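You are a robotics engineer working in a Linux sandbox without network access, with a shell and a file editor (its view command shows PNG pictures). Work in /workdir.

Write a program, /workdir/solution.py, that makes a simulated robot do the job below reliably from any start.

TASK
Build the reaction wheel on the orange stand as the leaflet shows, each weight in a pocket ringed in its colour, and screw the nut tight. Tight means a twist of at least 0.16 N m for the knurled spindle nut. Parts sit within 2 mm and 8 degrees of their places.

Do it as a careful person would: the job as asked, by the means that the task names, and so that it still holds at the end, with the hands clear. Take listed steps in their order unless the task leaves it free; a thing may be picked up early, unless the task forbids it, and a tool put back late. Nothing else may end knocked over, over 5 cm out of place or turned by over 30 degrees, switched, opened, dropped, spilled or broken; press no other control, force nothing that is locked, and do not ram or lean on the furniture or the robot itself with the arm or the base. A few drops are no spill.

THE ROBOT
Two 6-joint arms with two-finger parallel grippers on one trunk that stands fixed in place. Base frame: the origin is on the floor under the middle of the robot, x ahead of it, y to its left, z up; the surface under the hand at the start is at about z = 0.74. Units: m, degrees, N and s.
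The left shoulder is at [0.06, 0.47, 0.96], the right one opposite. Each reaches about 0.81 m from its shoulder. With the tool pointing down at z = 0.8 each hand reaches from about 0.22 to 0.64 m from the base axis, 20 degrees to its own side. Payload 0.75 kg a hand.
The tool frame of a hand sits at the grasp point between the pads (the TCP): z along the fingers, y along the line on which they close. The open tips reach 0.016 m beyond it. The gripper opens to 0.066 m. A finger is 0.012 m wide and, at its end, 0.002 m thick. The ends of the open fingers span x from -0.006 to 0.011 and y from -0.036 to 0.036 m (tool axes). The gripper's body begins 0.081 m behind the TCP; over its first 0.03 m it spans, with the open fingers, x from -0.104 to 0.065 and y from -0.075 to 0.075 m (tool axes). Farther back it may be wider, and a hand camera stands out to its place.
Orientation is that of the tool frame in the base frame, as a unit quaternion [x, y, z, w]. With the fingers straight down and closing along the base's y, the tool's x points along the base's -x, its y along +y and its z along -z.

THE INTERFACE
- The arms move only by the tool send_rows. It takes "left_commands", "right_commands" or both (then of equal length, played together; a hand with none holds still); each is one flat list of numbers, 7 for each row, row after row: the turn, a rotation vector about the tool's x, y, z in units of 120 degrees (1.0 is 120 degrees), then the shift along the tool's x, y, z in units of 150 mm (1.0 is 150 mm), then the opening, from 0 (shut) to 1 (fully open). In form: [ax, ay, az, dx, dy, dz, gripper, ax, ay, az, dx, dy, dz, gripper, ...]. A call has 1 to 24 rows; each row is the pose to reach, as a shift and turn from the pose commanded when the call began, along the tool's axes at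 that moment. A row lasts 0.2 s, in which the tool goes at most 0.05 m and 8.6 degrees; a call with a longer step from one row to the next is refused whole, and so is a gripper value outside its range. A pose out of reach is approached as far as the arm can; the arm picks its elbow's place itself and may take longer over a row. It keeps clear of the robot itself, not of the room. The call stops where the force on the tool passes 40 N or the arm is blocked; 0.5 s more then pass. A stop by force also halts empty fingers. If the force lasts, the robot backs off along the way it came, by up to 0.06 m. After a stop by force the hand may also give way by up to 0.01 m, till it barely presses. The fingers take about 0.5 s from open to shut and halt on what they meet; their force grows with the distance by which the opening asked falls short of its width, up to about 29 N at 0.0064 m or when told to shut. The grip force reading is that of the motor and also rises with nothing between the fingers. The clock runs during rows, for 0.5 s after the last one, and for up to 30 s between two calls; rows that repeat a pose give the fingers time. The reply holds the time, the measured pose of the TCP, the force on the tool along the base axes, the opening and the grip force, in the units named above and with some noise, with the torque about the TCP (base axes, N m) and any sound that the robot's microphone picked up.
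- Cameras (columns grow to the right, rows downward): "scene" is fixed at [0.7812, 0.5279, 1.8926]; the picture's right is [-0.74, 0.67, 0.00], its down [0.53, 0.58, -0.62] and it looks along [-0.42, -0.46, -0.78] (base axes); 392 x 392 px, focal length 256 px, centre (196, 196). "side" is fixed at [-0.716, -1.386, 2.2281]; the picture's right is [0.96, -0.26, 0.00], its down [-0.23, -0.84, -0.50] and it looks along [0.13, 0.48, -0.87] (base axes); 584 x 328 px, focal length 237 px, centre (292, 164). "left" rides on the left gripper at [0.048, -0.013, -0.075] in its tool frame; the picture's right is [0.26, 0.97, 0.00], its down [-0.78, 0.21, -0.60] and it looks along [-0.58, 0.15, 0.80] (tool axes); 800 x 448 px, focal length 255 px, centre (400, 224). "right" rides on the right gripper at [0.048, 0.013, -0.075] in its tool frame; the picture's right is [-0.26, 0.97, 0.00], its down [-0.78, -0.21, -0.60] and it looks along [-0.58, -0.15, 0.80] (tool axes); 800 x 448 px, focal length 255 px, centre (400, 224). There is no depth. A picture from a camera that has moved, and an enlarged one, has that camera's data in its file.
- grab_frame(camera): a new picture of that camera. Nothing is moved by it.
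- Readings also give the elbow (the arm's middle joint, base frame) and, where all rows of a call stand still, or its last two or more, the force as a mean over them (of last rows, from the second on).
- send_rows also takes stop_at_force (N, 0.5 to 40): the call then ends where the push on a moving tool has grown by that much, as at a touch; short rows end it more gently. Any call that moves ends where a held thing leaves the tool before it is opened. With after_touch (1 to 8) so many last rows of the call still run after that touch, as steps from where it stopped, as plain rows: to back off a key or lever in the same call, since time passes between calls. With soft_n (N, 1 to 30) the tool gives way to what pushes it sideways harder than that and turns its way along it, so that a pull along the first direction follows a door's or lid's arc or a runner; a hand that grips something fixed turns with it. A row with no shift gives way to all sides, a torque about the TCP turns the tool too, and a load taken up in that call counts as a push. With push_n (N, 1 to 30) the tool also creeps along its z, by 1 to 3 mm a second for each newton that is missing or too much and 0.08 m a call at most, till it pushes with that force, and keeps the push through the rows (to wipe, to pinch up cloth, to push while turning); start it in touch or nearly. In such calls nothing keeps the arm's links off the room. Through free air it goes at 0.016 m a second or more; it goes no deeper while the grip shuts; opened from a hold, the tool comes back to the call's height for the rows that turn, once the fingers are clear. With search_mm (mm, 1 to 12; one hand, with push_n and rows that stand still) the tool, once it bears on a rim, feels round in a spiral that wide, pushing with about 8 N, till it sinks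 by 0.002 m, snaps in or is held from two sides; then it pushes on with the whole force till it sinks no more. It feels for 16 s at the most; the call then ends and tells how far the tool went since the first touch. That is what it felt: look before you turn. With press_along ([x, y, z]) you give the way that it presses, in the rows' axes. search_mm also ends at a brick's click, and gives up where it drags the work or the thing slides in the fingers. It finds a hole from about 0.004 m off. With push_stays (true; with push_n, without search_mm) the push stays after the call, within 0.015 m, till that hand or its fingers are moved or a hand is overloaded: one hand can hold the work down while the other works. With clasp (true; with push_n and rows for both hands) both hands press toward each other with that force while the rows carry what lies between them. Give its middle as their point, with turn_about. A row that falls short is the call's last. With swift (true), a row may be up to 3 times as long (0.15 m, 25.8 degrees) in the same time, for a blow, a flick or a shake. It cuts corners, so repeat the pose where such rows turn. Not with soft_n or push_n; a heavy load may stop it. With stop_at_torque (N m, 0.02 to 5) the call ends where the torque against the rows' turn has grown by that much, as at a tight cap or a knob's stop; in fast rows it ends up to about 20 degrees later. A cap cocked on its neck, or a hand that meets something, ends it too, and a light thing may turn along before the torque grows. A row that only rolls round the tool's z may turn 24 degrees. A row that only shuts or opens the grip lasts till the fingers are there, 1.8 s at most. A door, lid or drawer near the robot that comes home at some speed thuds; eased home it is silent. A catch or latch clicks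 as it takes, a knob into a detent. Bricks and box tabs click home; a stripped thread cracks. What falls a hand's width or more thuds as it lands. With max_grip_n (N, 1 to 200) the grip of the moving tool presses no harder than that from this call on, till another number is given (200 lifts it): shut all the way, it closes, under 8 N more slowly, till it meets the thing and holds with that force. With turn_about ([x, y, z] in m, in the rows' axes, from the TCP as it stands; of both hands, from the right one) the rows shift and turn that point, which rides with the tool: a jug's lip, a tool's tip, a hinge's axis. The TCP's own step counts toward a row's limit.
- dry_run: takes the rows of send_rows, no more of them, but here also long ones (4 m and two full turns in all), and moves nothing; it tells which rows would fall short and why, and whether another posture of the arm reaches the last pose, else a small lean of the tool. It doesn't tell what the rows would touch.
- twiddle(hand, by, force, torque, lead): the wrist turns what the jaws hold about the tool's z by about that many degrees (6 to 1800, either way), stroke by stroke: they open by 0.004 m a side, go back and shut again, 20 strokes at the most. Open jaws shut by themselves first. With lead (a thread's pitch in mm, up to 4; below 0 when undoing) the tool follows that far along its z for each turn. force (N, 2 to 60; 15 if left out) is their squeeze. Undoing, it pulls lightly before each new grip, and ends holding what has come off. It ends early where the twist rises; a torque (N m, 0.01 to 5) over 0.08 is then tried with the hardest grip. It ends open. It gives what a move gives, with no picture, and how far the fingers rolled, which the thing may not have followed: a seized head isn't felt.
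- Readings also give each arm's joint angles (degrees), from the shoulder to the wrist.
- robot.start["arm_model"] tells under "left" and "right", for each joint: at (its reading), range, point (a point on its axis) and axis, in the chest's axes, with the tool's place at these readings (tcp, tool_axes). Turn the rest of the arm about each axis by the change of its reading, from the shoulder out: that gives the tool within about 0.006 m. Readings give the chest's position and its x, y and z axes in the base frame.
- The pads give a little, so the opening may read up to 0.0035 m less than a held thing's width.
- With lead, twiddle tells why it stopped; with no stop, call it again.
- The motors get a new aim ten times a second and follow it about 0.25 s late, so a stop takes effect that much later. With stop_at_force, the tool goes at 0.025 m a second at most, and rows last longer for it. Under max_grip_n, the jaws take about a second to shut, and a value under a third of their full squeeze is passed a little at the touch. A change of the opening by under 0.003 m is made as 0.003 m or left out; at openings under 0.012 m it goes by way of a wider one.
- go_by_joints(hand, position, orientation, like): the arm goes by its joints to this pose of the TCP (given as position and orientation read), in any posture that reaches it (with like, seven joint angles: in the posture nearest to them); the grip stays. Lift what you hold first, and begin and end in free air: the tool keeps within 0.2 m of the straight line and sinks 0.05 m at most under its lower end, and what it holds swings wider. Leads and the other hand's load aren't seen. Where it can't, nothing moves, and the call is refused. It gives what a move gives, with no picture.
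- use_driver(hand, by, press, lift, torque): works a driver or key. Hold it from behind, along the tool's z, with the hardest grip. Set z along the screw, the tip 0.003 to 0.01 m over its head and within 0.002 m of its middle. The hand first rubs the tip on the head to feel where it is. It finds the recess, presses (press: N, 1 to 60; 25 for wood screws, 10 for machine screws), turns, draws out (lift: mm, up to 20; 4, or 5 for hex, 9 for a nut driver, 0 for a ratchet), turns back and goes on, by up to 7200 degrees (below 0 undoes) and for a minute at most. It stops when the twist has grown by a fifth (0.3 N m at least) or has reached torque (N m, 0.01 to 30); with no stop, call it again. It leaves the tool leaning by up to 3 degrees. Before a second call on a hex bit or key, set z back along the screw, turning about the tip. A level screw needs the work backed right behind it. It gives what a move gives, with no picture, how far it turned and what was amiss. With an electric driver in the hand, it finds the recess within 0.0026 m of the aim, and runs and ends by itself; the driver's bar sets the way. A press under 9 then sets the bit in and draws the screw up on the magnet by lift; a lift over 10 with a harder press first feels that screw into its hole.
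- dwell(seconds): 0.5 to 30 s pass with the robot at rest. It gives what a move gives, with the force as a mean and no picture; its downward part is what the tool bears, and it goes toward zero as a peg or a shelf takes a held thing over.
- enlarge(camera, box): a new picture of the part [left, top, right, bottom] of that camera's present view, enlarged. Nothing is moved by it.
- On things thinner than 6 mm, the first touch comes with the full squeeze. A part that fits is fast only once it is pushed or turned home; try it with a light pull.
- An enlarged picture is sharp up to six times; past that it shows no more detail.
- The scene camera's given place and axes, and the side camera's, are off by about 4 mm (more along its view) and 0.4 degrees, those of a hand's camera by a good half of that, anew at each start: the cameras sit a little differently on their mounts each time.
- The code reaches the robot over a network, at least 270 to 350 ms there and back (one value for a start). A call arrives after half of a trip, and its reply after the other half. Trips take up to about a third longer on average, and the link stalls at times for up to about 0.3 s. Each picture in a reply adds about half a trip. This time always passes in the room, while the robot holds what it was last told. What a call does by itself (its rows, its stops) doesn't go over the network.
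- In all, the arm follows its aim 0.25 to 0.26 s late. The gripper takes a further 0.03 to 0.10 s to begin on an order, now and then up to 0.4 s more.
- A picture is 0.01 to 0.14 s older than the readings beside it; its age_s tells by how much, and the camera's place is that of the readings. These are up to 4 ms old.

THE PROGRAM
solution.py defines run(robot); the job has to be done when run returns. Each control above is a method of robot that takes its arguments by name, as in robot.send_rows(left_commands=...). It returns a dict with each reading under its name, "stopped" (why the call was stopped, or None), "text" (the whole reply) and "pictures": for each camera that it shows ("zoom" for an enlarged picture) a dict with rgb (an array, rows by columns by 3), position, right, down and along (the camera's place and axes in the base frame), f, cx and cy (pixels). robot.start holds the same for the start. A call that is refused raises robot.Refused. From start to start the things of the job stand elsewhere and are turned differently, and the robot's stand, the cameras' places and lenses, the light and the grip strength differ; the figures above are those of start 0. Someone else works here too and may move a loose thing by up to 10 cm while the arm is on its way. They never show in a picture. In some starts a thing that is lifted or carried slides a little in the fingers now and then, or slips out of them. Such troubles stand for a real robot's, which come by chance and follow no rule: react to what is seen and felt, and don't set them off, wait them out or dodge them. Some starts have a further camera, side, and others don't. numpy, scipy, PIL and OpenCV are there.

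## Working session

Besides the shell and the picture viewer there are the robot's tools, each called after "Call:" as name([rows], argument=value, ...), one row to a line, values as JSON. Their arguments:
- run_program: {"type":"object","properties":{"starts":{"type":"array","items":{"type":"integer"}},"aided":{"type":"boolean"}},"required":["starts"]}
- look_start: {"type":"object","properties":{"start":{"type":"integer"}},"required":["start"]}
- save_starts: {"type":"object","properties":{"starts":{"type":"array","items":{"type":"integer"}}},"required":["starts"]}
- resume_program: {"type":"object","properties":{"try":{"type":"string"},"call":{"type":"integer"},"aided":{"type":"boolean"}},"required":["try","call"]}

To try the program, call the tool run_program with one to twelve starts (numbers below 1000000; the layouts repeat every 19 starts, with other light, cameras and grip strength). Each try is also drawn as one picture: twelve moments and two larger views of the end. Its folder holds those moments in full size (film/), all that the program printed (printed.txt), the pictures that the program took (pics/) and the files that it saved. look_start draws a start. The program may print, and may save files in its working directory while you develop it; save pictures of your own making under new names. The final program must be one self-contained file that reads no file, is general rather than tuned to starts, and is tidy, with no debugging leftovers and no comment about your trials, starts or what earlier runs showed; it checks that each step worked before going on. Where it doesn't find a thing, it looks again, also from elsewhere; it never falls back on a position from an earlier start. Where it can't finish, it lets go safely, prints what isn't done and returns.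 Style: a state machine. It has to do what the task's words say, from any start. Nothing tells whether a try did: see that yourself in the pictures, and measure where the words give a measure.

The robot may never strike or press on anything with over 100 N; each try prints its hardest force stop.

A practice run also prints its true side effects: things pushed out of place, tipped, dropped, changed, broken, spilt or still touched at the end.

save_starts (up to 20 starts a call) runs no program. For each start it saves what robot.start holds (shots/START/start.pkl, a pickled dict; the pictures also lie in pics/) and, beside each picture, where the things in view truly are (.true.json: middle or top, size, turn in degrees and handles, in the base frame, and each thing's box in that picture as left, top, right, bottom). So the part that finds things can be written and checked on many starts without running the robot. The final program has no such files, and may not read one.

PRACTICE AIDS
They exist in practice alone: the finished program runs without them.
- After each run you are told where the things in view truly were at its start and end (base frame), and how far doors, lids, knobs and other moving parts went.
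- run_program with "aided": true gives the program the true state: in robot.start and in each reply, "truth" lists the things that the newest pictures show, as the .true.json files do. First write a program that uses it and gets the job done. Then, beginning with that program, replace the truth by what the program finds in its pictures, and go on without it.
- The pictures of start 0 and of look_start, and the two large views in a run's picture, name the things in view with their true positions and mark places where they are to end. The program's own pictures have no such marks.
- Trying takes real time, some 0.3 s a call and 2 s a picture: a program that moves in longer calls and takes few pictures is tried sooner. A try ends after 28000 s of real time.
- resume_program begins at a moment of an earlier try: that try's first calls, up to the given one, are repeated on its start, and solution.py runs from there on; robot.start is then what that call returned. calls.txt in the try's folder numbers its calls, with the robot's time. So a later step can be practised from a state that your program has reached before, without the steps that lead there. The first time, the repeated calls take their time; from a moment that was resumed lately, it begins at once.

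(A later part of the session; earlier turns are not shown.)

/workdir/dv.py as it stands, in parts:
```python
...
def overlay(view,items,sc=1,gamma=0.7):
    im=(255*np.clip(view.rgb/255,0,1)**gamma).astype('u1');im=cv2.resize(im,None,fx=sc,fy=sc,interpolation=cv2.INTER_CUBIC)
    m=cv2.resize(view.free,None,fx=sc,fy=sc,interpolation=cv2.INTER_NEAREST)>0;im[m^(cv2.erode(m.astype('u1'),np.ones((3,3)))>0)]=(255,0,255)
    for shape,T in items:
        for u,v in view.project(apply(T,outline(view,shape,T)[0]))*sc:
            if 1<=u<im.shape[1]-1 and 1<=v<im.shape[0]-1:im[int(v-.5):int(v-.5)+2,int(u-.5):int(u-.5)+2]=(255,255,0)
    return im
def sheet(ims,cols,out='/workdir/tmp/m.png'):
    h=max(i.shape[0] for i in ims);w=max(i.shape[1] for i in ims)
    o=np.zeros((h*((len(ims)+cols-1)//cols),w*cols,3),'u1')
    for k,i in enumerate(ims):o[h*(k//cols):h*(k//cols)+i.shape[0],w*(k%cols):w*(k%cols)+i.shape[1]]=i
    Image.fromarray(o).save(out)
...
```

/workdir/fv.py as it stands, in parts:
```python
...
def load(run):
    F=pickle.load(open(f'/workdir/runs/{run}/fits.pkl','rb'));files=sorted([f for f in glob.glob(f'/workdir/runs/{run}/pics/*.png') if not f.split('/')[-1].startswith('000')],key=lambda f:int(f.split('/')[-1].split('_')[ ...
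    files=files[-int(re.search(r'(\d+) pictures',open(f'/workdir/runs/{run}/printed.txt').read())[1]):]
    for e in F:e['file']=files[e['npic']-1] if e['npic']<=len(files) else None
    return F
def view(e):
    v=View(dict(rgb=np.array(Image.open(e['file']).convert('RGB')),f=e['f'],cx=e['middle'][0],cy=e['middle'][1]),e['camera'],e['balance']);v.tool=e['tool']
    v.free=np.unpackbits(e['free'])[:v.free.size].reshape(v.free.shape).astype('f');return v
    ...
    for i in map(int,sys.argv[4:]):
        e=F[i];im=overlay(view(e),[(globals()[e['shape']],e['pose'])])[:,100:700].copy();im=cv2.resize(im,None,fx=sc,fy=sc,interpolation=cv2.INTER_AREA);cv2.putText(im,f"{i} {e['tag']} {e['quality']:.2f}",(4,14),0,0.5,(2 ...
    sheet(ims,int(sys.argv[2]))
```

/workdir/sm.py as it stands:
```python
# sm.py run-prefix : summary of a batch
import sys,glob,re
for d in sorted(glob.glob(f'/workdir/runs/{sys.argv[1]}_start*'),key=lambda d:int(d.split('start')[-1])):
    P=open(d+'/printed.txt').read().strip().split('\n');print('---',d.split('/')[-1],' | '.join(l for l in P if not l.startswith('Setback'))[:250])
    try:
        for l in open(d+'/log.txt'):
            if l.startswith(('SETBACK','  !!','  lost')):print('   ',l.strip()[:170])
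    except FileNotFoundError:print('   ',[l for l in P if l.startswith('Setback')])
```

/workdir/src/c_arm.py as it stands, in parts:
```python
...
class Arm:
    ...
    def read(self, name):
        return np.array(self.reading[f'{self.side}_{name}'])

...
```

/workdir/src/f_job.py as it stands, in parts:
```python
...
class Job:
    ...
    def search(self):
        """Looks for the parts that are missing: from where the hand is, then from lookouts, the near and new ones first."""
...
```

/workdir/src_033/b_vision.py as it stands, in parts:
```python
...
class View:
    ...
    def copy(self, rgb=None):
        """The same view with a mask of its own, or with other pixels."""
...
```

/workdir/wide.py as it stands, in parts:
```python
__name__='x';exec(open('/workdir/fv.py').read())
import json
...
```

Call:
run_program(starts=[0,1,2,3,7,8,18,11], aided=true)

```text
start 0: the program ran to its end; ended at 1536 s after 1119 calls; force stops 0; side effects: none; picture: runs/035_start0/film.png
truly, at the start (base frame, m): spacer ring middle [0.4, 0.207, 0.745], turned -93.0 degrees; pocketed reaction wheel middle [0.555, 0.369, 0.751], turned -61.0 degrees; brass rim weight middle [0.371, -0.063, 0.75], turned -86.0 degrees; steel rim weight middle [0.369, 0.055, 0.75], turned -113.0 degrees; aluminium rim weight middle [0.327, -0.113, 0.75], turned -63.0 degrees; steel rim weight middle [0.552, -0.109, 0.75], turned -74.0 degrees; brass rim weight middle [0.382, -0.005, 0.75], turned -55.0 degrees; steel rim weight middle [0.397, -0.145, 0.75], turned -106.0 degrees; steel rim weight middle [0.497, -0.061, 0.75], turned -85.0 degrees; clamp disc middle [0.589, -0.025, 0.746], turned -84.0 degrees; knurled spindle nut middle [0.513, 0.229, 0.747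], turned -57.0 degrees
truly, at the end (base frame, m): pocketed reaction wheel middle [0.492, 0.11, 0.805], turned -93.0 degrees; brass rim weight middle [0.494, 0.147, 0.807], turned -64.0 degrees; steel rim weight middle [0.468, 0.137, 0.807], turned -99.0 degrees; aluminium rim weight middle [0.455, 0.112, 0.807], turned -42.0 degrees; steel rim weight middle [0.464, 0.086, 0.807], turned 59.0 degrees; brass rim weight middle [0.49, 0.073, 0.807], turned 169.0 degrees; steel rim weight middle [0.52, 0.134, 0.807], turned -63.0 degrees; aluminium rim weight middle [0.529, 0.108, 0.807], turned -73.0 degrees; steel rim weight middle [0.517, 0.082, 0.807], turned -56.0 degrees; clamp disc middle [0.492, 0.11, 0.823], turned -61.0 degrees; knurled spindle nut middle [0.492, 0.11, 0.838], turned 143.0 degrees
Setback: a part slipped out of the fingers.
Setback: the brass weight is not in its place.
Setback: the brass weight is not between the fingers.
Setback: the brass weight is not in its place.
Setback: the brass weight sits oddly in the fingers.
Setback: a part slipped out of the fingers.
Setback: the brass weight is not in its place.
Setback: the brass weight is not between the fingers.
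Setback: a part slipped out of the fingers.
Setback: a part slipped out of the fingers.
Setback: a part slipped out of the fingers.
Setback: the steel weight is not in its place.
Setback: a part slipped out of the fingers.
The wheel is built and the nut is tight.
real 2320 s, cpu 93 s, 1119 calls, 209 pictures

start 1: the program ran to its end; ended at 2009 s after 1240 calls; force stops 0; side effects: none; picture: runs/035_start1/film.png
truly, at the start (base frame, m): spacer ring middle [0.322, 0.142, 0.745], turned -106.0 degrees; pocketed reaction wheel middle [0.574, 0.335, 0.751], turned -57.0 degrees; brass rim weight middle [0.493, -0.05, 0.75], turned -103.0 degrees; steel rim weight middle [0.355, 0.009, 0.75], turned -57.0 degrees; aluminium rim weight middle [0.33, -0.046, 0.75], turned -63.0 degrees; steel rim weight middle [0.433, -0.11, 0.75], turned -55.0 degrees; brass rim weight middle [0.394, -0.056, 0.75], turned -105.0 degrees; steel rim weight middle [0.398, -0.096, 0.75], turned -88.0 degrees; steel rim weight middle [0.322, -0.002, 0.75], turned -90.0 degrees; clamp disc middle [0.602, -0.067, 0.746], turned -54.0 degrees; knurled spindle nut middle [0.615, 0.122, 0.747], turned -89.0 degrees
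truly, at the end (base frame, m): pocketed reaction wheel middle [0.492, 0.11, 0.805], turned -87.0 degrees; brass rim weight middle [0.494, 0.074, 0.807], turned -76.0 degrees; aluminium rim weight middle [0.455, 0.109, 0.807], turned -18.0 degrees; steel rim weight middle [0.519, 0.086, 0.807], turned 33.0 degrees; aluminium rim weight middle [0.529, 0.112, 0.807], turned -147.0 degrees; clamp disc middle [0.401, 0.073, 0.746], turned -62.0 degrees
Setback: a part slipped out of the fingers.
Setback: a part slipped out of the fingers.
Setback: the steel weight is not in its place.
Setback: a part slipped out of the fingers.
Setback: a part slipped out of the fingers.
Setback: the steel weight is not in its place.
Setback: the steel weight is not between the fingers.
Setback: a part slipped out of the fingers.
Setback: a part slipped out of the fingers.
Setback: a part slipped out of the fingers.
Setback: the clamp disc is not in its place.
Nowhere to be seen: clamp disc.
Not done: clamp disc, nut.
real 2817 s, cpu 137 s, 1240 calls, 304 pictures

start 2: the program ran to its end; ended at 1314 s after 950 calls; force stops 0; side effects: none; picture: runs/035_start2/film.png
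truly, at the start (base frame, m): spacer ring middle [0.385, 0.199, 0.745], turned -86.0 degrees; pocketed reaction wheel middle [0.565, 0.341, 0.751], turned -38.0 degrees; brass rim weight middle [0.399, 0.042, 0.75], turned -60.0 degrees; steel rim weight middle [0.54, 0.008, 0.75], turned -87.0 degrees; aluminium rim weight middle [0.338, -0.079, 0.75], turned -116.0 degrees; steel rim weight middle [0.503, -0.071, 0.75], turned -117.0 degrees; brass rim weight middle [0.371, -0.099, 0.75], turned -103.0 degrees; steel rim weight middle [0.388, -0.134, 0.75], turned -122.0 degrees; aluminium rim weight middle [0.576, -0.003, 0.75], turned -116.0 degrees; clamp disc middle [0.587, -0.112, 0.746], turned -101.0 degrees; knurled spindle nut middle [0.6, 0.153, 0.747], turned -94.0 degrees
truly, at the end (base frame, m): pocketed reaction wheel middle [0.492, 0.11, 0.805], turned -92.0 degrees; brass rim weight middle [0.493, 0.147, 0.807], turned 45.0 degrees; steel rim weight middle [0.517, 0.083, 0.807], turned -71.0 degrees; aluminium rim weight middle [0.455, 0.111, 0.807], turned -98.0 degrees; steel rim weight middle [0.466, 0.084, 0.807], turned -103.0 degrees; brass rim weight middle [0.491, 0.073, 0.807], turned -87.0 degrees; steel rim weight middle [0.467, 0.136, 0.807], turned -94.0 degrees; aluminium rim weight middle [0.529, 0.109, 0.807], turned -85.0 degrees; steel rim weight middle [0.519, 0.135, 0.807], turned -29.0 degrees; clamp disc middle [0.492, 0.11, 0.823], turned -61.0 degrees; knurled spindle nut middle [0.492, 0.11, 0.838], turned 127.0 degrees
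Setback: a part slipped out of the fingers.
Setback: the brass weight is not in its place.
Setback: a part slipped out of the fingers.
Setback: a part slipped out of the fingers.
Setback: a part slipped out of the fingers.
The wheel is built and the nut is tight.
real 1923 s, cpu 52 s, 950 calls, 165 pictures

start 3: the program ran to its end; ended at 1302 s after 919 calls; force stops 0; side effects: none; picture: runs/035_start3/film.png
truly, at the start (base frame, m): spacer ring middle [0.4, 0.159, 0.745], turned -94.0 degrees; pocketed reaction wheel middle [0.557, 0.341, 0.751], turned -68.0 degrees; brass rim weight middle [0.602, -0.006, 0.75], turned -104.0 degrees; steel rim weight middle [0.343, 0.092, 0.75], turned -115.0 degrees; aluminium rim weight middle [0.378, -0.114, 0.75], turned -53.0 degrees; brass rim weight middle [0.319, -0.05, 0.75], turned -66.0 degrees; steel rim weight middle [0.415, -0.125, 0.75], turned -105.0 degrees; aluminium rim weight middle [0.452, -0.032, 0.75], turned -62.0 degrees; steel rim weight middle [0.376, 0.018, 0.75], turned -110.0 degrees; clamp disc middle [0.621, -0.092, 0.746], turned -84.0 degrees; knurled spindle nut middle [0.607, 0.19, 0.747], turned -87.0 degrees
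truly, at the end (base frame, m): pocketed reaction wheel middle [0.492, 0.11, 0.805], turned -94.0 degrees; brass rim weight middle [0.49, 0.073, 0.807], turned -75.0 degrees; steel rim weight middle [0.467, 0.138, 0.807], turned -104.0 degrees; aluminium rim weight middle [0.529, 0.108, 0.807], turned -31.0 degrees; steel rim weight middle [0.52, 0.135, 0.807], turned -43.0 degrees; brass rim weight middle [0.494, 0.147, 0.807], turned -41.0 degrees; steel rim weight middle [0.517, 0.083, 0.807], turned -71.0 degrees; aluminium rim weight middle [0.455, 0.113, 0.807], turned -129.0 degrees; steel rim weight middle [0.464, 0.086, 0.807], turned -104.0 degrees; clamp disc middle [0.492, 0.11, 0.823], turned -37.0 degrees; knurled spindle nut middle [0.492, 0.11, 0.838], turned 104.0 degrees
Setback: a part slipped out of the fingers.
Setback: the steel weight is not in its place.
Setback: a part slipped out of the fingers.
Setback: a part slipped out of the fingers.
Setback: a part slipped out of the fingers.
The wheel is built and the nut is tight.
real 1913 s, cpu 69 s, 919 calls, 185 pictures

start 7: the program ran to its end; ended at 1477 s after 1092 calls; force stops 0; side effects: none; picture: runs/035_start7/film.png
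truly, at the start (base frame, m): spacer ring middle [0.511, 0.235, 0.745], turned -71.0 degrees; pocketed reaction wheel middle [0.471, 0.338, 0.751], turned -76.0 degrees; brass rim weight middle [0.405, -0.003, 0.75], turned -119.0 degrees; steel rim weight middle [0.544, -0.043, 0.75], turned -98.0 degrees; aluminium rim weight middle [0.554, -0.169, 0.75], turned -105.0 degrees; steel rim weight middle [0.5, -0.103, 0.75], turned -89.0 degrees; brass rim weight middle [0.353, -0.061, 0.75], turned -60.0 degrees; steel rim weight middle [0.507, -0.195, 0.75], turned -100.0 degrees; aluminium rim weight middle [0.37, 0.09, 0.75], turned -61.0 degrees; steel rim weight middle [0.393, 0.055, 0.75], turned -90.0 degrees; clamp disc middle [0.607, -0.089, 0.746], turned -90.0 degrees
truly, at the end (base frame, m): pocketed reaction wheel middle [0.492, 0.11, 0.805], turned -93.0 degrees; brass rim weight middle [0.49, 0.073, 0.807], turned -110.0 degrees; steel rim weight middle [0.52, 0.134, 0.807], turned -67.0 degrees; aluminium rim weight middle [0.529, 0.108, 0.807], turned -90.0 degrees; steel rim weight middle [0.517, 0.082, 0.807], turned -57.0 degrees; brass rim weight middle [0.494, 0.146, 0.807], turned 65.0 degrees; steel rim weight middle [0.464, 0.085, 0.807], turned 122.0 degrees; aluminium rim weight middle [0.455, 0.112, 0.807], turned -10.0 degrees; steel rim weight middle [0.468, 0.137, 0.807], turned -78.0 degrees; clamp disc middle [0.492, 0.109, 0.823], turned -50.0 degrees; knurled spindle nut middle [0.492, 0.11, 0.838], turned 99.0 degrees
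Setback: a part slipped out of the fingers.
Setback: the brass weight is not in its place.
Setback: a part slipped out of the fingers.
Setback: a part slipped out of the fingers.
Setback: the red weight is not in its place.
Setback: a part slipped out of the fingers.
The wheel is built and the nut is tight.
real 2261 s, cpu 70 s, 1092 calls, 191 pictures

start 8: the program ran to its end; ended at 1470 s after 1047 calls; force stops 0; side effects: none; picture: runs/035_start8/film.png
truly, at the start (base frame, m): spacer ring middle [0.364, 0.142, 0.745], turned -110.0 degrees; pocketed reaction wheel middle [0.45, 0.333, 0.751], turned -66.0 degrees; brass rim weight middle [0.586, 0.039, 0.75], turned -60.0 degrees; steel rim weight middle [0.486, -0.048, 0.75], turned -73.0 degrees; aluminium rim weight middle [0.476, -0.175, 0.75], turned -91.0 degrees; steel rim weight middle [0.362, 0.034, 0.75], turned -88.0 degrees; brass rim weight middle [0.577, 0.004, 0.75], turned -98.0 degrees; steel rim weight middle [0.492, -0.118, 0.75], turned -112.0 degrees; aluminium rim weight middle [0.436, -0.021, 0.75], turned -111.0 degrees; steel rim weight middle [0.347, -0.009, 0.75], turned -84.0 degrees; clamp disc middle [0.599, -0.084, 0.746], turned -55.0 degrees; knurled spindle nut middle [0.566, 0.214, 0.747], turned -106.0 degrees
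truly, at the end (base frame, m): pocketed reaction wheel middle [0.492, 0.11, 0.805], turned -86.0 degrees; brass rim weight middle [0.495, 0.072, 0.807], turned -31.0 degrees; steel rim weight middle [0.516, 0.137, 0.807], turned -108.0 degrees; aluminium rim weight middle [0.529, 0.112, 0.807], turned -42.0 degrees; steel rim weight middle [0.468, 0.082, 0.807], turned -72.0 degrees; brass rim weight middle [0.49, 0.146, 0.807], turned 94.0 degrees; steel rim weight middle [0.52, 0.086, 0.807], turned -80.0 degrees; aluminium rim weight middle [0.456, 0.107, 0.807], turned -96.0 degrees; steel rim weight middle [0.464, 0.134, 0.807], turned -59.0 degrees; clamp disc middle [0.492, 0.109, 0.823], turned -17.0 degrees; knurled spindle nut middle [0.492, 0.11, 0.838], turned 70.0 degrees
Setback: a part slipped out of the fingers.
Setback: a part slipped out of the fingers.
Setback: the steel weight is not in its place.
Setback: a part slipped out of the fingers.
Setback: a part slipped out of the fingers.
Setback: a part slipped out of the fingers.
Setback: the brass weight is not in its place.
The wheel is built and the nut is tight.
real 2174 s, cpu 63 s, 1047 calls, 186 pictures

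start 18: the program ran to its end; ended at 1607 s after 1111 calls; force stops 0; side effects: none; picture: runs/035_start18/film.png
truly, at the start (base frame, m): spacer ring middle [0.445, 0.214, 0.745], turned -80.0 degrees; pocketed reaction wheel middle [0.499, 0.374, 0.751], turned -56.0 degrees; brass rim weight middle [0.394, 0.076, 0.75], turned -82.0 degrees; steel rim weight middle [0.368, 0.03, 0.75], turned -126.0 degrees; aluminium rim weight middle [0.335, -0.13, 0.75], turned -105.0 degrees; steel rim weight middle [0.516, -0.098, 0.75], turned -66.0 degrees; brass rim weight middle [0.498, -0.062, 0.75], turned -62.0 degrees; steel rim weight middle [0.385, -0.14, 0.75], turned -82.0 degrees; aluminium rim weight middle [0.476, 0.012, 0.75], turned -127.0 degrees; steel rim weight middle [0.322, 0.075, 0.75], turned -99.0 degrees; clamp disc middle [0.642, -0.064, 0.746], turned -127.0 degrees; knurled spindle nut middle [0.523, 0.26, 0.747], turned -53.0 degrees; leaflet middle [0.736, 0.259, 0.873], turned -81.0 degrees
truly, at the end (base frame, m): pocketed reaction wheel middle [0.492, 0.11, 0.805], turned -88.0 degrees; brass rim weight middle [0.491, 0.147, 0.807], turned -67.0 degrees; steel rim weight middle [0.467, 0.083, 0.807], turned 105.0 degrees; aluminium rim weight middle [0.455, 0.108, 0.807], turned -76.0 degrees; steel rim weight middle [0.519, 0.085, 0.807], turned -31.0 degrees; brass rim weight middle [0.494, 0.073, 0.807], turned -34.0 degrees; steel rim weight middle [0.517, 0.137, 0.807], turned -39.0 degrees; aluminium rim weight middle [0.529, 0.111, 0.807], turned -154.0 degrees; steel rim weight middle [0.465, 0.135, 0.807], turned 65.0 degrees; clamp disc middle [0.492, 0.11, 0.823], turned -47.0 degrees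; knurled spindle nut middle [0.492, 0.11, 0.838], turned 122.0 degrees; leaflet middle [0.736, 0.259, 0.873], turned -81.0 degrees
Setback: a part slipped out of the fingers.
Setback: the spacer is not in its place.
Setback: a part slipped out of the fingers.
Setback: a part slipped out of the fingers.
Setback: the steel weight is not in its place.
Setback: a part slipped out of the fingers.
Setback: the steel weight is not in its place.
Setback: a part slipped out of the fingers.
Setback: the steel weight is not in its place.
The wheel is built and the nut is tight.
real 2465 s, cpu 108 s, 1111 calls, 231 pictures

start 11: the program ran to its end; ended at 2913 s after 2072 calls; force stops 0; side effects: none; picture: runs/035_start11/film.png
truly, at the start (base frame, m): spacer ring middle [0.348, 0.186, 0.745], turned -71.0 degrees; pocketed reaction wheel middle [0.384, 0.327, 0.751], turned -53.0 degrees; brass rim weight middle [0.627, 0.078, 0.75], turned -95.0 degrees; steel rim weight middle [0.563, -0.001, 0.75], turned -92.0 degrees; aluminium rim weight middle [0.437, -0.182, 0.75], turned -87.0 degrees; steel rim weight middle [0.411, -0.128, 0.75], turned -58.0 degrees; brass rim weight middle [0.348, -0.106, 0.75], turned -98.0 degrees; steel rim weight middle [0.495, -0.146, 0.75], turned -82.0 degrees; aluminium rim weight middle [0.389, 0.065, 0.75], turned -86.0 degrees; steel rim weight middle [0.318, -0.013, 0.75], turned -70.0 degrees; clamp disc middle [0.605, -0.105, 0.746], turned -74.0 degrees; knurled spindle nut middle [0.519, 0.301, 0.747], turned -69.0 degrees
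truly, at the end (base frame, m): pocketed reaction wheel middle [0.492, 0.11, 0.805], turned -92.0 degrees; brass rim weight middle [0.493, 0.146, 0.807], turned -54.0 degrees; steel rim weight middle [0.519, 0.135, 0.807], turned -60.0 degrees; aluminium rim weight middle [0.529, 0.108, 0.807], turned -41.0 degrees; steel rim weight middle [0.517, 0.083, 0.807], turned -24.0 degrees; brass rim weight middle [0.49, 0.073, 0.807], turned -78.0 degrees; steel rim weight middle [0.465, 0.085, 0.807], turned -55.0 degrees; aluminium rim weight middle [0.455, 0.111, 0.807], turned -79.0 degrees; steel rim weight middle [0.467, 0.137, 0.807], turned 47.0 degrees; clamp disc middle [0.493, 0.11, 0.823], turned -37.0 degrees; knurled spindle nut middle [0.492, 0.11, 0.838], turned 100.0 degrees
Setback: a part slipped out of the fingers.
Setback: a part slipped out of the fingers.
Setback: the steel weight is not in its place.
Setback: the steel weight is not between the fingers.
Setback: the steel weight is not in its place.
Setback: a part slipped out of the fingers.
Setback: a part slipped out of the fingers.
Setback: the steel weight is not between the fingers.
Setback: the steel weight is not between the fingers.
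The wheel is built and the nut is tight.
real 3986 s, cpu 258 s, 2072 calls, 432 pictures
```

```bash
cd /workdir; python3 sm.py 035 | grep -v "^    SETBACK.*slipped" | cut -c1-175
```

```text
--- 035_start0 The wheel is built and the nut is tight. | real 2320 s, cpu 93 s, 1119 calls, 209 pictures
    !! SABOTAGE brass weight [493.6  74.1 851.2]
    lost at [493.2  74.6 849.9] 0.0 [('steel rim', None, [0.014, 0.014, 0.02]), ('aluminium', None, [0.014, 0.014, 0.02]), ('steel rim', None, [0.014, 0.014, 0.02]), ('brass 
    SETBACK 251 the brass weight is not in its place
    SETBACK 257 the brass weight is not between the fingers
    lost at [488.9  81.5 850.5] 0.0266 [('steel rim', None, [0.014, 0.014, 0.02]), ('aluminium', None, [0.014, 0.014, 0.02]), ('steel rim', None, [0.014, 0.014, 0.02]), ('bra
    SETBACK 264 the brass weight is not in its place
    SETBACK 282 the brass weight sits oddly in the fingers
    !! SABOTAGE brass weight [424.5  90.7 874.6]
    lost at [423.   90.7 874.6] 0.0 [('steel rim', None, [0.014, 0.014, 0.02]), ('aluminium', None, [0.014, 0.014, 0.02]), ('steel rim', None, [0.014, 0.014, 0.02]), ('brass 
    SETBACK 291 the brass weight is not in its place
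    SETBACK 304 the brass weight is not between the fingers
    lost at [393.1  61.6 784.6] 0.0221 [('brass rim', None, [0.014, 0.014, 0.02]), ('steel rim', None, [0.014, 0.014, 0.02]), ('aluminium', None, [0.014, 0.014, 0.02]), ('ste
    !! SABOTAGE brass weight [389.9 -16.7 823.8]
    lost at [390.4 -16.3 823.2] 0.0 [('brass rim', None, [0.014, 0.014, 0.02]), ('steel rim', None, [0.014, 0.014, 0.02]), ('aluminium', None, [0.014, 0.014, 0.02]), ('steel 
    !! SABOTAGE brass weight [364.5   1.2 823.9]
    lost at [365.1   0.7 823.6] 0.0 [('brass rim', None, [0.014, 0.014, 0.02]), ('steel rim', None, [0.014, 0.014, 0.02]), ('aluminium', None, [0.014, 0.014, 0.02]), ('steel 
    !! 560 stopped in row 5 (left hand): the held thing left the tool; the commanded pose is now the measured one ['stopped in row 5 (left hand): the held thing left the tool
    lost at [468.3  86.9 869.3] 0.0 [('brass rim', None, [0.014, 0.014, 0.02]), ('steel rim', None, [0.014, 0.014, 0.02]), ('aluminium', None, [0.014, 0.014, 0.02]), ('steel 
    SETBACK 567 the steel weight is not in its place
    !! 948 stopped in row 4 (left hand): the held thing left the tool; the commanded pose is now the measured one ['stopped in row 4 (left hand): the held thing left the tool
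    lost at [509.1 227.3 851.4] 0.0 [('knurled s', None, [0.03, 0.03, 0.015])]
--- 035_start1 Nowhere to be seen: clamp disc. | Not done: clamp disc, nut. | real 2817 s, cpu 137 s, 1240 calls, 304 pictures
    !! SABOTAGE nut [611.7 127.  805.5]
    lost at [611.6 126.6 806.4] 0.0 [('knurled s', None, [0.03, 0.03, 0.015])]
    !! SABOTAGE steel weight [467.6  83.8 849.5]
    lost at [467.3  84.  848.1] 0.0 [('brass rim', None, [0.014, 0.014, 0.02]), ('steel rim', None, [0.014, 0.014, 0.02]), ('aluminium', None, [0.014, 0.014, 0.02]), ('steel 
    SETBACK 321 the steel weight is not in its place
    !! SABOTAGE steel weight [364.9  22.9 826.3]
    lost at [364.7  22.4 826. ] 0.0 [('brass rim', None, [0.014, 0.014, 0.02]), ('steel rim', None, [0.014, 0.014, 0.02]), ('aluminium', None, [0.014, 0.014, 0.02]), ('steel 
    !! SABOTAGE steel weight [510.9  99.9 841.1]
    lost at [509.8  99.7 838.4] 0.0 [('brass rim', None, [0.014, 0.014, 0.02]), ('steel rim', None, [0.014, 0.014, 0.02]), ('aluminium', None, [0.014, 0.014, 0.02]), ('steel 
    SETBACK 574 the steel weight is not in its place
    SETBACK 611 the steel weight is not between the fingers
    lost at [361.   30.5 778.6] 0.0269 [('brass rim', None, [0.014, 0.014, 0.02]), ('steel rim', None, [0.014, 0.014, 0.02]), ('aluminium', None, [0.014, 0.014, 0.02]), ('ste
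    !! 654 stopped in row 4 (left hand): the held thing left the tool; the commanded pose is now the measured one ['heard: thud', 'stopped in row 4 (left hand): the held thin
    lost at [388.9  61.  879.1] 0.0 [('brass rim', None, [0.014, 0.014, 0.02]), ('steel rim', None, [0.014, 0.014, 0.02]), ('aluminium', None, [0.014, 0.014, 0.02]), ('steel 
    !! 898 stopped in row 3 (right hand): the held thing left the tool; the commanded pose is now the measured one ['stopped in row 3 (right hand): the held thing left the to
    lost at [379.   18.5 804.8] 0.0 [('brass rim', None, [0.014, 0.014, 0.02]), ('steel rim', None, [0.014, 0.014, 0.02]), ('aluminium', None, [0.014, 0.014, 0.02]), ('steel 
    !! 1026 stopped in row 7 (left hand): the held thing left the tool; the commanded pose is now the measured one ['stopped in row 7 (left hand): the held thing left the too
    lost at [495.5 106.9 890.4] 0.0 [('clamp dis', None, [0.078, 0.078, 0.013])]
    SETBACK 1032 the clamp disc is not in its place
--- 035_start2 The wheel is built and the nut is tight. | real 1923 s, cpu 52 s, 950 calls, 165 pictures
    !! SABOTAGE brass weight [493.2 147.7 865.1]
    lost at [493.4 148.  864.9] 0.0 [('brass rim', None, [0.014, 0.014, 0.02]), ('steel rim', None, [0.014, 0.014, 0.02]), ('aluminium', None, [0.014, 0.014, 0.02]), ('steel 
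    SETBACK 225 the brass weight is not in its place
    !! SABOTAGE steel weight [319.6 -27.6 826.5]
    lost at [319.3 -27.3 826.8] 0.0 [('steel rim', None, [0.014, 0.014, 0.02]), ('steel rim', None, [0.014, 0.014, 0.02]), ('brass rim', None, [0.014, 0.014, 0.02]), ('steel 
    !! SABOTAGE steel weight [466.9  84.1 850.5]
    lost at [467.   84.1 850.2] 0.0 [('brass rim', None, [0.014, 0.014, 0.02]), ('steel rim', None, [0.014, 0.014, 0.02]), ('aluminium', None, [0.014, 0.014, 0.02]), ('steel 
    !! SABOTAGE steel weight [373.    9.4 836.1]
    lost at [372.8   9.1 836.2] 0.0 [('brass rim', None, [0.014, 0.014, 0.02]), ('steel rim', None, [0.014, 0.014, 0.02]), ('aluminium', None, [0.014, 0.014, 0.02]), ('steel 
--- 035_start3 The wheel is built and the nut is tight. | real 1913 s, cpu 69 s, 919 calls, 185 pictures
    !! SABOTAGE steel weight [440.6 129.3 859.2]
    lost at [440.6 128.2 859.3] 0.0 [('brass rim', None, [0.014, 0.014, 0.02]), ('steel rim', None, [0.014, 0.014, 0.02]), ('steel rim', None, [0.014, 0.014, 0.02]), ('brass 
    SETBACK 198 the steel weight is not in its place
    !! SABOTAGE red weight [448.6 -25.4 847.3]
    lost at [448.9 -25.7 849.5] 0.0 [('brass rim', None, [0.014, 0.014, 0.02]), ('steel rim', None, [0.014, 0.014, 0.02]), ('steel rim', None, [0.014, 0.014, 0.02]), ('steel 
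    !! SABOTAGE red weight [388.7   3.  824.6]
    lost at [389.8   2.4 825.1] 0.0 [('brass rim', None, [0.014, 0.014, 0.02]), ('steel rim', None, [0.014, 0.014, 0.02]), ('aluminium', None, [0.014, 0.014, 0.02]), ('steel 
    !! SABOTAGE red weight [455.1 109.5 861.2]
    lost at [454.8 109.9 859.3] 0.0 [('brass rim', None, [0.014, 0.014, 0.02]), ('steel rim', None, [0.014, 0.014, 0.02]), ('aluminium', None, [0.014, 0.014, 0.02]), ('steel 
--- 035_start7 The wheel is built and the nut is tight. | real 2261 s, cpu 70 s, 1092 calls, 191 pictures
    !! 194 None ['heard: thud']
    !! SABOTAGE brass weight [495.  148.4 910.1]
    lost at [494.6 148.4 910.4] 0.0 [('brass rim', None, [0.014, 0.014, 0.02]), ('steel rim', None, [0.014, 0.014, 0.02]), ('aluminium', None, [0.014, 0.014, 0.02]), ('steel 
    SETBACK 201 the brass weight is not in its place
    !! SABOTAGE brass weight [350.6   3.6 863.1]
    lost at [350.8   3.6 863.9] 0.0 [('brass rim', None, [0.014, 0.014, 0.02]), ('steel rim', None, [0.014, 0.014, 0.02]), ('aluminium', None, [0.014, 0.014, 0.02]), ('steel 
    !! SABOTAGE red weight [454.5 114.5 866.2]
    lost at [454.6 114.7 866.1] 0.0 [('brass rim', None, [0.014, 0.014, 0.02]), ('steel rim', None, [0.014, 0.014, 0.02]), ('aluminium', None, [0.014, 0.014, 0.02]), ('steel 
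    SETBACK 329 the red weight is not in its place
    !! SABOTAGE steel weight [390.5 -15.9 823.6]
    lost at [391.  -15.3 822.9] 0.0 [('brass rim', None, [0.014, 0.014, 0.02]), ('steel rim', None, [0.014, 0.014, 0.02]), ('aluminium', None, [0.014, 0.014, 0.02]), ('steel 
--- 035_start8 The wheel is built and the nut is tight. | real 2174 s, cpu 63 s, 1047 calls, 186 pictures
    !! SABOTAGE steel weight [377.2  13.8 827.6]
    lost at [377.8  13.5 827.1] 0.0 [('brass rim', None, [0.014, 0.014, 0.02]), ('steel rim', None, [0.014, 0.014, 0.02]), ('aluminium', None, [0.014, 0.014, 0.02]), ('steel 
    !! SABOTAGE steel weight [517.3 137.6 888.8]
    lost at [516.4 136.9 889.2] 0.0 [('brass rim', None, [0.014, 0.014, 0.02]), ('steel rim', None, [0.014, 0.014, 0.02]), ('aluminium', None, [0.014, 0.014, 0.02]), ('steel 
    SETBACK 404 the steel weight is not in its place
    !! 428 stopped in row 5 (right hand): the held thing left the tool; the commanded pose is now the measured one ['stopped in row 5 (right hand): the held thing left the to
    lost at [483.8 -39.8 801.7] 0.0 [('brass rim', None, [0.014, 0.014, 0.02]), ('steel rim', None, [0.014, 0.014, 0.02]), ('steel rim', None, [0.014, 0.014, 0.02]), ('brass 
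    !! SABOTAGE red weight [382.   13.3 778.6]
    lost at [381.8  12.7 778.3] 0.0 [('brass rim', None, [0.014, 0.014, 0.02]), ('steel rim', None, [0.014, 0.014, 0.02]), ('aluminium', None, [0.014, 0.014, 0.02]), ('steel 
    !! SABOTAGE brass weight [496.3 146.8 854. ]
    lost at [494.5 148.2 850.8] 0.0 [('brass rim', None, [0.014, 0.014, 0.02]), ('steel rim', None, [0.014, 0.014, 0.02]), ('aluminium', None, [0.014, 0.014, 0.02]), ('steel 
    SETBACK 646 the brass weight is not in its place
--- 035_start11 The wheel is built and the nut is tight. | real 3986 s, cpu 258 s, 2072 calls, 432 pictures
    !! SABOTAGE brass weight [566.2 217.1 802.6]
    lost at [565.5 216.2 801.1] 0.0 [('brass rim', None, [0.014, 0.014, 0.02]), ('steel rim', None, [0.014, 0.014, 0.02]), ('aluminium', None, [0.014, 0.014, 0.02])]
    !! SABOTAGE steel weight [466.9 135.7 852.5]
    lost at [466.7 136.1 851.8] 0.0 [('brass rim', None, [0.014, 0.014, 0.02]), ('steel rim', None, [0.014, 0.014, 0.02]), ('aluminium', None, [0.014, 0.014, 0.02]), ('steel 
    SETBACK 224 the steel weight is not in its place
    SETBACK 234 the steel weight is not between the fingers
    lost at [462.4 133.3 851.6] 0.027 [('brass rim', None, [0.014, 0.014, 0.02]), ('steel rim', None, [0.014, 0.014, 0.02]), ('aluminium', None, [0.014, 0.014, 0.02]), ('stee
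    SETBACK 240 the steel weight is not in its place
    !! SABOTAGE steel weight [350.8 195.8 805.6]
    lost at [350.8 195.9 806.1] 0.0 [('brass rim', None, [0.014, 0.014, 0.02]), ('steel rim', None, [0.014, 0.014, 0.02]), ('brass rim', None, [0.014, 0.014, 0.02]), ('steel 
    !! SABOTAGE steel weight [346.5 195.6 805.6]
    lost at [347.1 195.3 807.1] 0.0 [('brass rim', None, [0.014, 0.014, 0.02]), ('steel rim', None, [0.014, 0.014, 0.02]), ('brass rim', None, [0.014, 0.014, 0.02]), ('steel 
    SETBACK 1030 the steel weight is not between the fingers
    lost at [315.8 154.5 776.9] 0.0216 [('brass rim', None, [0.014, 0.014, 0.02]), ('steel rim', None, [0.014, 0.014, 0.02]), ('aluminium', None, [0.014, 0.014, 0.02]), ('ste
    SETBACK 1277 the steel weight is not between the fingers
    lost at [314.6 135.6 777.6] 0.0218 [('brass rim', None, [0.014, 0.014, 0.02]), ('steel rim', None, [0.014, 0.014, 0.02]), ('aluminium', None, [0.014, 0.014, 0.02]), ('ste
--- 035_start18 The wheel is built and the nut is tight. | real 2465 s, cpu 108 s, 1111 calls, 231 pictures
    !! 91 None ['heard: thud']
    !! SABOTAGE spacer [473.4 155.1 867.7]
    lost at [474.2 155.4 867.7] 0.0 [('spacer ri', None, [0.026, 0.026, 0.01])]
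    SETBACK 98 the spacer is not in its place
    !! SABOTAGE brass weight [393.6  79.6 856.4]
    lost at [394.3  78.3 858.6] 0.0 [('brass rim', None, [0.014, 0.014, 0.02]), ('steel rim', None, [0.014, 0.014, 0.02]), ('aluminium', None, [0.014, 0.014, 0.02]), ('steel 
    !! SABOTAGE steel weight [468.1 138.1 851.1]
    lost at [468.  137.9 849.3] 0.0 [('brass rim', None, [0.014, 0.014, 0.02]), ('steel rim', None, [0.014, 0.014, 0.02]), ('steel rim', None, [0.014, 0.014, 0.02]), ('brass 
    SETBACK 323 the steel weight is not in its place
    !! SABOTAGE steel weight [469.4  84.8 868.2]
    lost at [468.3  84.6 866.8] 0.0 [('brass rim', None, [0.014, 0.014, 0.02]), ('steel rim', None, [0.014, 0.014, 0.02]), ('steel rim', None, [0.014, 0.014, 0.02]), ('brass 
    SETBACK 479 the steel weight is not in its place
    !! 496 stopped in row 6 (left hand): the held thing left the tool; the commanded pose is now the measured one ['stopped in row 6 (left hand): the held thing left the tool
    lost at [452.3  71.3 868.9] 0.0 [('brass rim', None, [0.014, 0.014, 0.02]), ('steel rim', None, [0.014, 0.014, 0.02]), ('brass rim', None, [0.014, 0.014, 0.02]), ('alumin
    SETBACK 503 the steel weight is not in its place
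```

```bash
cd /workdir; sed -i "s/if l.startswith(('SETBACK','  !!','  lost')):print('   ',l.strip()\[:170\])/if l.startswith(('SETBACK','  !!')) and 'slipped' not in l:print('   ',l.strip()[:70])\n            elif l.startswith('  lost'):print('   ',l.strip()[:34])/" sm.py; cat ls_.py; python3 ls_.py 035_start1 1015 1040 | cut -c1-170; python3 - <<'E'
__name__='x';exec(open('/workdir/fv.py').read())
F=load('035_start1')
I=[i for i,e in enumerate(F) if e['tag']=='stray' and e['kind']=='clamp disc']
print([t for t in F[I[0]]['truth'] if 'disc' in t['name']],len(I))
ims=[]
for i in I[:6]:
    e=F[i];im=overlay(view(e),[(globals()[e['shape']],e['pose'])])[:,100:700].copy();cv2.putText(im,f"{i} {e['tag']} {e['quality']:.2f}",(4,14),0,0.5,(255,255,255),1);ims.append(cv2.resize(im,None,fx=.75,fy=.75))
sheet(ims,3)
E
```

```text
import sys,re
L=open(f'/workdir/runs/{sys.argv[1]}/log.txt').read().split('\n');a,b=int(sys.argv[2]),int(sys.argv[3]);c=0
for l in L:
    m=re.match(r'== \w+ call (\d+)',l)
    if m:c=int(m[1])
    if a<=c<=b and not re.match(r' +\d+ (m|roll) ',l):print(re.sub(r'\[\(.*','',re.sub(' +',' ',l))[:140] if 'bench' not in l else l[:300])
== MOUNT call 1024 t1519
 !! 1026 stopped in row 7 (left hand): the held thing left the tool; the commanded pose is now the measured one ['stopped in row 7 (left han
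SETBACK 1026 a part slipped out of the fingers
== RECOVER call 1026 t1524
 lost at [495.5 106.9 890.4] 0.0 
== CHECK call 1030 t1530
 #153 check clamp disc q 0.21 seen 1.00 off [-0.4 0.7 0.2] [-1.6 -2.2 -0. ]
 #154 check clamp disc q 0.27 seen 1.00 off [ 0.1 -0.4 5.8] [ 1.5 2.2 -0. ]
SETBACK 1032 the clamp disc is not in its place
== SEARCH call 1032 t1531
 #155 stray clamp disc q 1.00 seen 0.23 off [-27.2 3.6 -33.6] [-18.9 24.4 4.8]
 #156 stray clamp disc q 0.75 seen 1.00 off [ 3.8 -8.8 -19.5] [-42.4 43.5 82.2]
 #157 stray clamp disc q 0.49 seen 0.80 off [ 1.3 -0.7 -23.5] [ -2.5 17.2 -58.2]
 #158 stray clamp disc q 0.76 seen 1.00 off [ -1.5 -5.1 -18.9] [-1.1 19.5 86.1]
 #159 stray clamp disc q 0.73 seen 0.94 off [ 2.8 3.8 -19.6] [ 4. 14.2 -146.7]
 #160 stray clamp disc q 0.60 seen 1.00 off [ -2.2 -8.7 -20.2] [-21.5 47.5 24.8]
 #161 stray clamp disc q 0.74 seen 1.00 off [ 9.6 -2.3 -19.6] [-63.1 -11.4 144.1]
 #162 stray clamp disc q 0.71 seen 1.00 off [ 5.1 8.3 -18.8] [ 40. 27.5 -101.3]
 #163 stray clamp disc q 0.60 seen 0.74 off [ -3.1 7.8 -19.6] [ 21.6 33.9 -169.3]
 #164 stray clamp disc q 0.70 seen 1.00 off [ -0.9 9.6 -18.5] [ 34.9 34.5 -85.1]
 #165 stray clamp disc q 0.45 seen 1.00 off [ 45.6 26.3 -36.6] [ 75.3 16.1 -118.4]
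 #166 stray clamp disc q 0.76 seen 0.46 off [-10.6 29.7 -19.7] [ 40.3 56.7 -44.1]
 #167 stray clamp disc q 0.41 seen 0.74 off [31.6 27.4 12.5] [ 59.2 9.3 -158.1]
 #168 stray clamp disc q 0.55 seen 1.00 off [ 44.6 -13. -52.1] [ 79.1 -3. -156.9]
 #169 stray clamp disc q 0.69 seen 0.60 off [ 9.4 9.7 -17.8] [-52.7 10.3 169.9]
 #170 stray clamp disc q 0.74 seen 1.00 off [ 10.5 4. -18.6] [-0. -0.1 60. ]
 #171 stray clamp disc q 0.47 seen 1.00 off [ 26.7 12.2 -26.4] [ 61. 26.2 -133.2]
 #172 stray clamp disc q 0.62 seen 1.00 off [ 41. 34.5 -41.7] [ 49.5 39.6 -93.6]
 #173 stray clamp disc q 0.73 seen 1.00 off [ 10.7 1.3 -18.7] [-78. -20.3 158.6]
 #174 stray clamp disc q 0.64 seen 0.81 off [ 5.7 3. -18.8] [ 59.7 23.7 -136.5]
 #175 stray clamp disc q 0.71 seen 1.00 off [ 9.1 6.7 -18.6] [ 72.7 6.2 -122.3]
[{'name': 'clamp disc', 'centre': [0.401, 0.073, 0.746], 'size': [0.078, 0.078, 0.013], 'yaw': -62.0, 'tilt': 180, 'foot_top_z': [0.74, 0.753]}] 21
```

View /workdir/tmp/m.png

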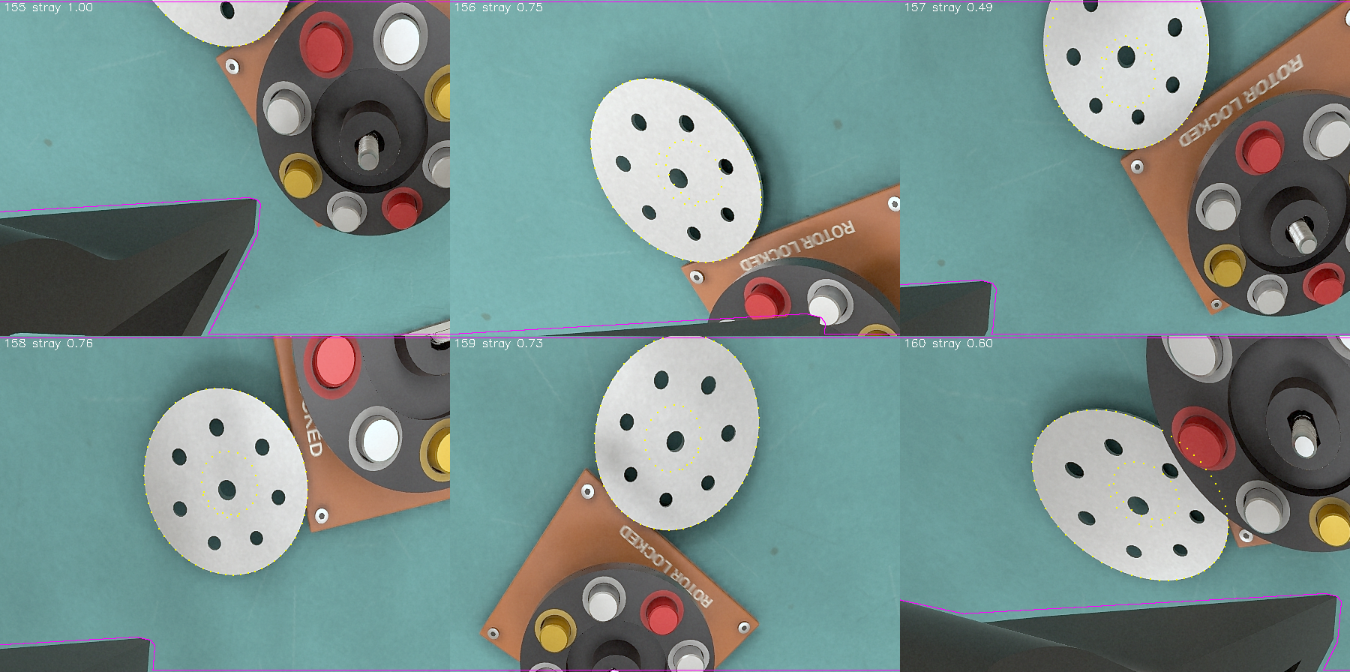

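```bash
cd /workdir; python3 - <<'E'
import glob,re,collections
n=0;C=collections.Counter();seen=set()
for d in sorted(glob.glob('/workdir/runs/0[23]*_start*')):
    try:L=open(d+'/log.txt').read().split('\n')
    except:continue
    n+=1;kind=None;state=None
    for i,l in enumerate(L):
        m=re.match(r'  plan (\w+) ([a-z ]+) \[',l)
        if m:kind=m[2]
        m=re.match(r'== (\w+)',l)
        if m:state=m[1]
        if 'held thing left' in l:
            at=next((x for x in L[i:i+5] if 'lost at' in x),'')
            print(d.split('/')[-1],kind,state,re.search(r'row \d+',l)[0],at[10:30])
print(n)
E
```

```text
030_start10 clamp disc GRASP row 5 [368.6  -0.2 805.5] 
030_start18 steel weight MOUNT row 7 [461.5 138.  865.9] 
030_start18 brass weight MOUNT row 3 [353.5   8.6 849.2] 
030_start18 steel weight GRASP row 5 
030_start7 clamp disc GRASP row 5 [365.   -0.  797.5] 
033_start0 brass weight GRASP row 5 [393.6 108.5 806. ] 
033_start10 clamp disc MOUNT row 7 [493.9 108.6 903.2] 
033_start5 wheel GRASP row 5 [431.6 336.1 814.6] 
033_start5 brass weight GRASP row 5 [394.9 146.4 806.6] 
033_start8 brass weight GRASP row 6 [381.2  36.7 815.3] 
035_start0 steel weight MOUNT row 5 [468.3  86.9 869.3] 
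035_start0 nut MOUNT row 4 [509.1 227.3 851.4] 
035_start1 steel weight MOUNT row 4 [388.9  61.  879.1] 
035_start1 red weight SET_DOWN row 3 [379.   18.5 804.8] 
035_start1 clamp disc MOUNT row 7 [495.5 106.9 890.4] 
035_start18 steel weight GRASP row 6 [452.3  71.3 868.9] 
035_start8 steel weight GRASP row 5 [483.8 -39.8 801.7] 
52
```

```bash
cd /workdir; python3 ls_.py 035_start11 224 1400 | grep -v "stray" | cut -c1-150 | awk 'NR<=75'
```

```text
== SEARCH call 224 t334
  bench [('nut', 519, 300), ('red w', 391, 65), ('red w', 438, -183), ('steel', 497, -148), ('brass', 349, -107), ('clamp', 606, -106), ('steel', 563,
== CHOOSE call 229 t334
 plan left steel weight [466.2 138. 801.3] cost 10.7 lean 7 joints [-39.4 38.9 76.8 -2. 58.4 77.7] None
== APPROACH call 229 t334
== GRASP call 231 t347
 #47 grasp steel weight q 0.40 seen 1.00 off [2.1 7.1 3.9] [0.2 2.5 0.3]
SETBACK 234 the steel weight is not between the fingers
== RECOVER call 234 t352
 lost at [462.4 133.3 851.6] 0.027 
== CHECK call 238 t358
 #48 wheel wheel q 0.99 seen 0.98 off [-0. -0.2 0.1] [-0. -0. 0.]
SETBACK 240 the steel weight is not in its place
== SEARCH call 240 t362
  bench [('steel', 411, -129), ('brass', 347, -107), ('red w', 437, -182), ('steel', 495, -146), ('nut', 519, 301), ('brass', 565, 217), ('clamp', 607
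== CHOOSE call 266 t400
 plan left steel weight [344.4 191.7 747. ] cost 100.7 lean 0 joints [-45.9 32.6 105.8 3.6 40.8 -9.8] [304.8 241.3 747. ]
== APPROACH call 266 t400
== GRASP call 270 t415
 #64 grasp steel weight q 0.86 seen 1.00 off [0.3 0.2 2.1] [-0.1 -0.1 -0.1]
 #65 held steel weight q 0.91 seen 0.76 foot [12.9 -0.1 10.8] change [ 0.1 -0.1 0.8] [-0. 0.1 0.3] gap 0.0125 30.0
== SET_DOWN call 284 t433
== CHOOSE call 294 t447
== SEARCH call 294 t447
  bench [('steel', 411, -129), ('brass', 347, -107), ('red w', 437, -182), ('nut', 519, 301), ('brass', 565, 217), ('clamp', 607, -107), ('steel', 564
== CHOOSE call 296 t447
 plan left steel weight [358.6 191.8 747. ] cost 100.5 lean 0 joints [-44.5 31.4 108.4 3.7 39.5 -7. ] [410.2 229.9 747. ]
== APPROACH call 296 t447
== GRASP call 298 t452
 #67 grasp steel weight q 0.85 seen 1.00 off [ 0.1 -0.3 1.6] [-0. -0. -0.]
 #68 held steel weight q 0.89 seen 0.77 foot [13.9 -0.1 11.6] change [ 0.7 -0.1 0.2] [-0. 0.2 0.3] gap 0.0125 30.0
== SET_DOWN call 311 t469
== CHOOSE call 321 t483
== SEARCH call 321 t483
  bench [('steel', 411, -129), ('brass', 347, -107), ('red w', 437, -182), ('nut', 519, 301), ('brass', 565, 217), ('clamp', 607, -107), ('steel', 564
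== CHOOSE call 323 t483
 plan left steel weight [343.7 202.9 747. ] cost 100.6 lean 0 joints [-44.9 31.6 108. 3.7 39.7 -7.6] [287.5 223.6 747. ]
== APPROACH call 323 t483
== GRASP call 326 t490
 #70 grasp steel weight q 0.89 seen 1.00 off [-0.2 -0.1 1.7] [-0.1 -0.1 -0.1]
 #71 held steel weight q 0.89 seen 0.77 foot [13.6 -0.1 11.1] change [ 1.3 -0.1 0.5] [0. 0.4 0.2] gap 0.0125 30.4
== SET_DOWN call 339 t506
== CHOOSE call 349 t521
== SEARCH call 349 t521
  bench [('steel', 411, -129), ('brass', 347, -107), ('red w', 437, -182), ('nut', 519, 301), ('brass', 565, 217), ('clamp', 607, -107), ('steel', 564
== CHOOSE call 351 t521
 plan left steel weight [342.7 203.8 747. ] cost 100.6 lean 0 joints [-44.9 31.4 108.3 3.7 39.5 -7.3] [322. 259. 747.]
== APPROACH call 351 t521
== GRASP call 354 t527
 #73 grasp steel weight q 0.86 seen 1.00 off [ 0. -0.3 1.2] [-0. -0. 0.1]
 #74 held steel weight q 0.93 seen 0.77 foot [13.6 -0.2 11. ] change [ 0.7 -0.2 -0.1] [0. 0.2 0. ] gap 0.0125 30.1
== SET_DOWN call 366 t542
== CHOOSE call 376 t557
== SEARCH call 376 t557
  bench [('steel', 411, -129), ('brass', 347, -107), ('red w', 437, -182), ('nut', 519, 301), ('brass', 565, 217), ('clamp', 607, -107), ('steel', 564
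== CHOOSE call 378 t557
 plan left steel weight [343.6 203.8 747. ] cost 100.5 lean 0 joints [-44.8 31.5 108.1 3.7 39.6 -7.3] [322. 259. 747.]
== APPROACH call 378 t557
== GRASP call 381 t564
 #76 grasp steel weight q 0.86 seen 1.00 off [-0.2 -0.3 1.3] [-0.1 -0.1 0.3]
 #77 held steel weight q 0.90 seen 0.78 foot [13. -0.1 11.4] change [ 0.2 -0.1 0.2] [-0. 0.1 0.1] gap 0.0125 30.5
== SET_DOWN call 393 t580
== CHOOSE call 403 t594
== SEARCH call 403 t594
  bench [('steel', 411, -129), ('brass', 347, -107), ('red w', 437, -182), ('nut', 519, 301), ('brass', 565, 217), ('clamp', 607, -107), ('steel', 564
== CHOOSE call 405 t594
 plan left steel weight [344. 203.4 747. ] cost 100.5 lean 0 joints [-44.8 31.6 108. 3.7 39.6 -7.2] [322. 259. 747.]
== APPROACH call 405 t594
== GRASP call 407 t599
 #79 grasp steel weight q 0.92 seen 1.00 off [-0.1 -0.3 1.4] [-0.1 -0.1 0.3]
 !! SABOTAGE steel weight [350.8 195.8 805.6]
SETBACK 422 a part slipped out of the fingers
== RECOVER call 422 t620
 lost at [350.8 195.9 806.1] 0.0 
== SEARCH call 426 t626
```

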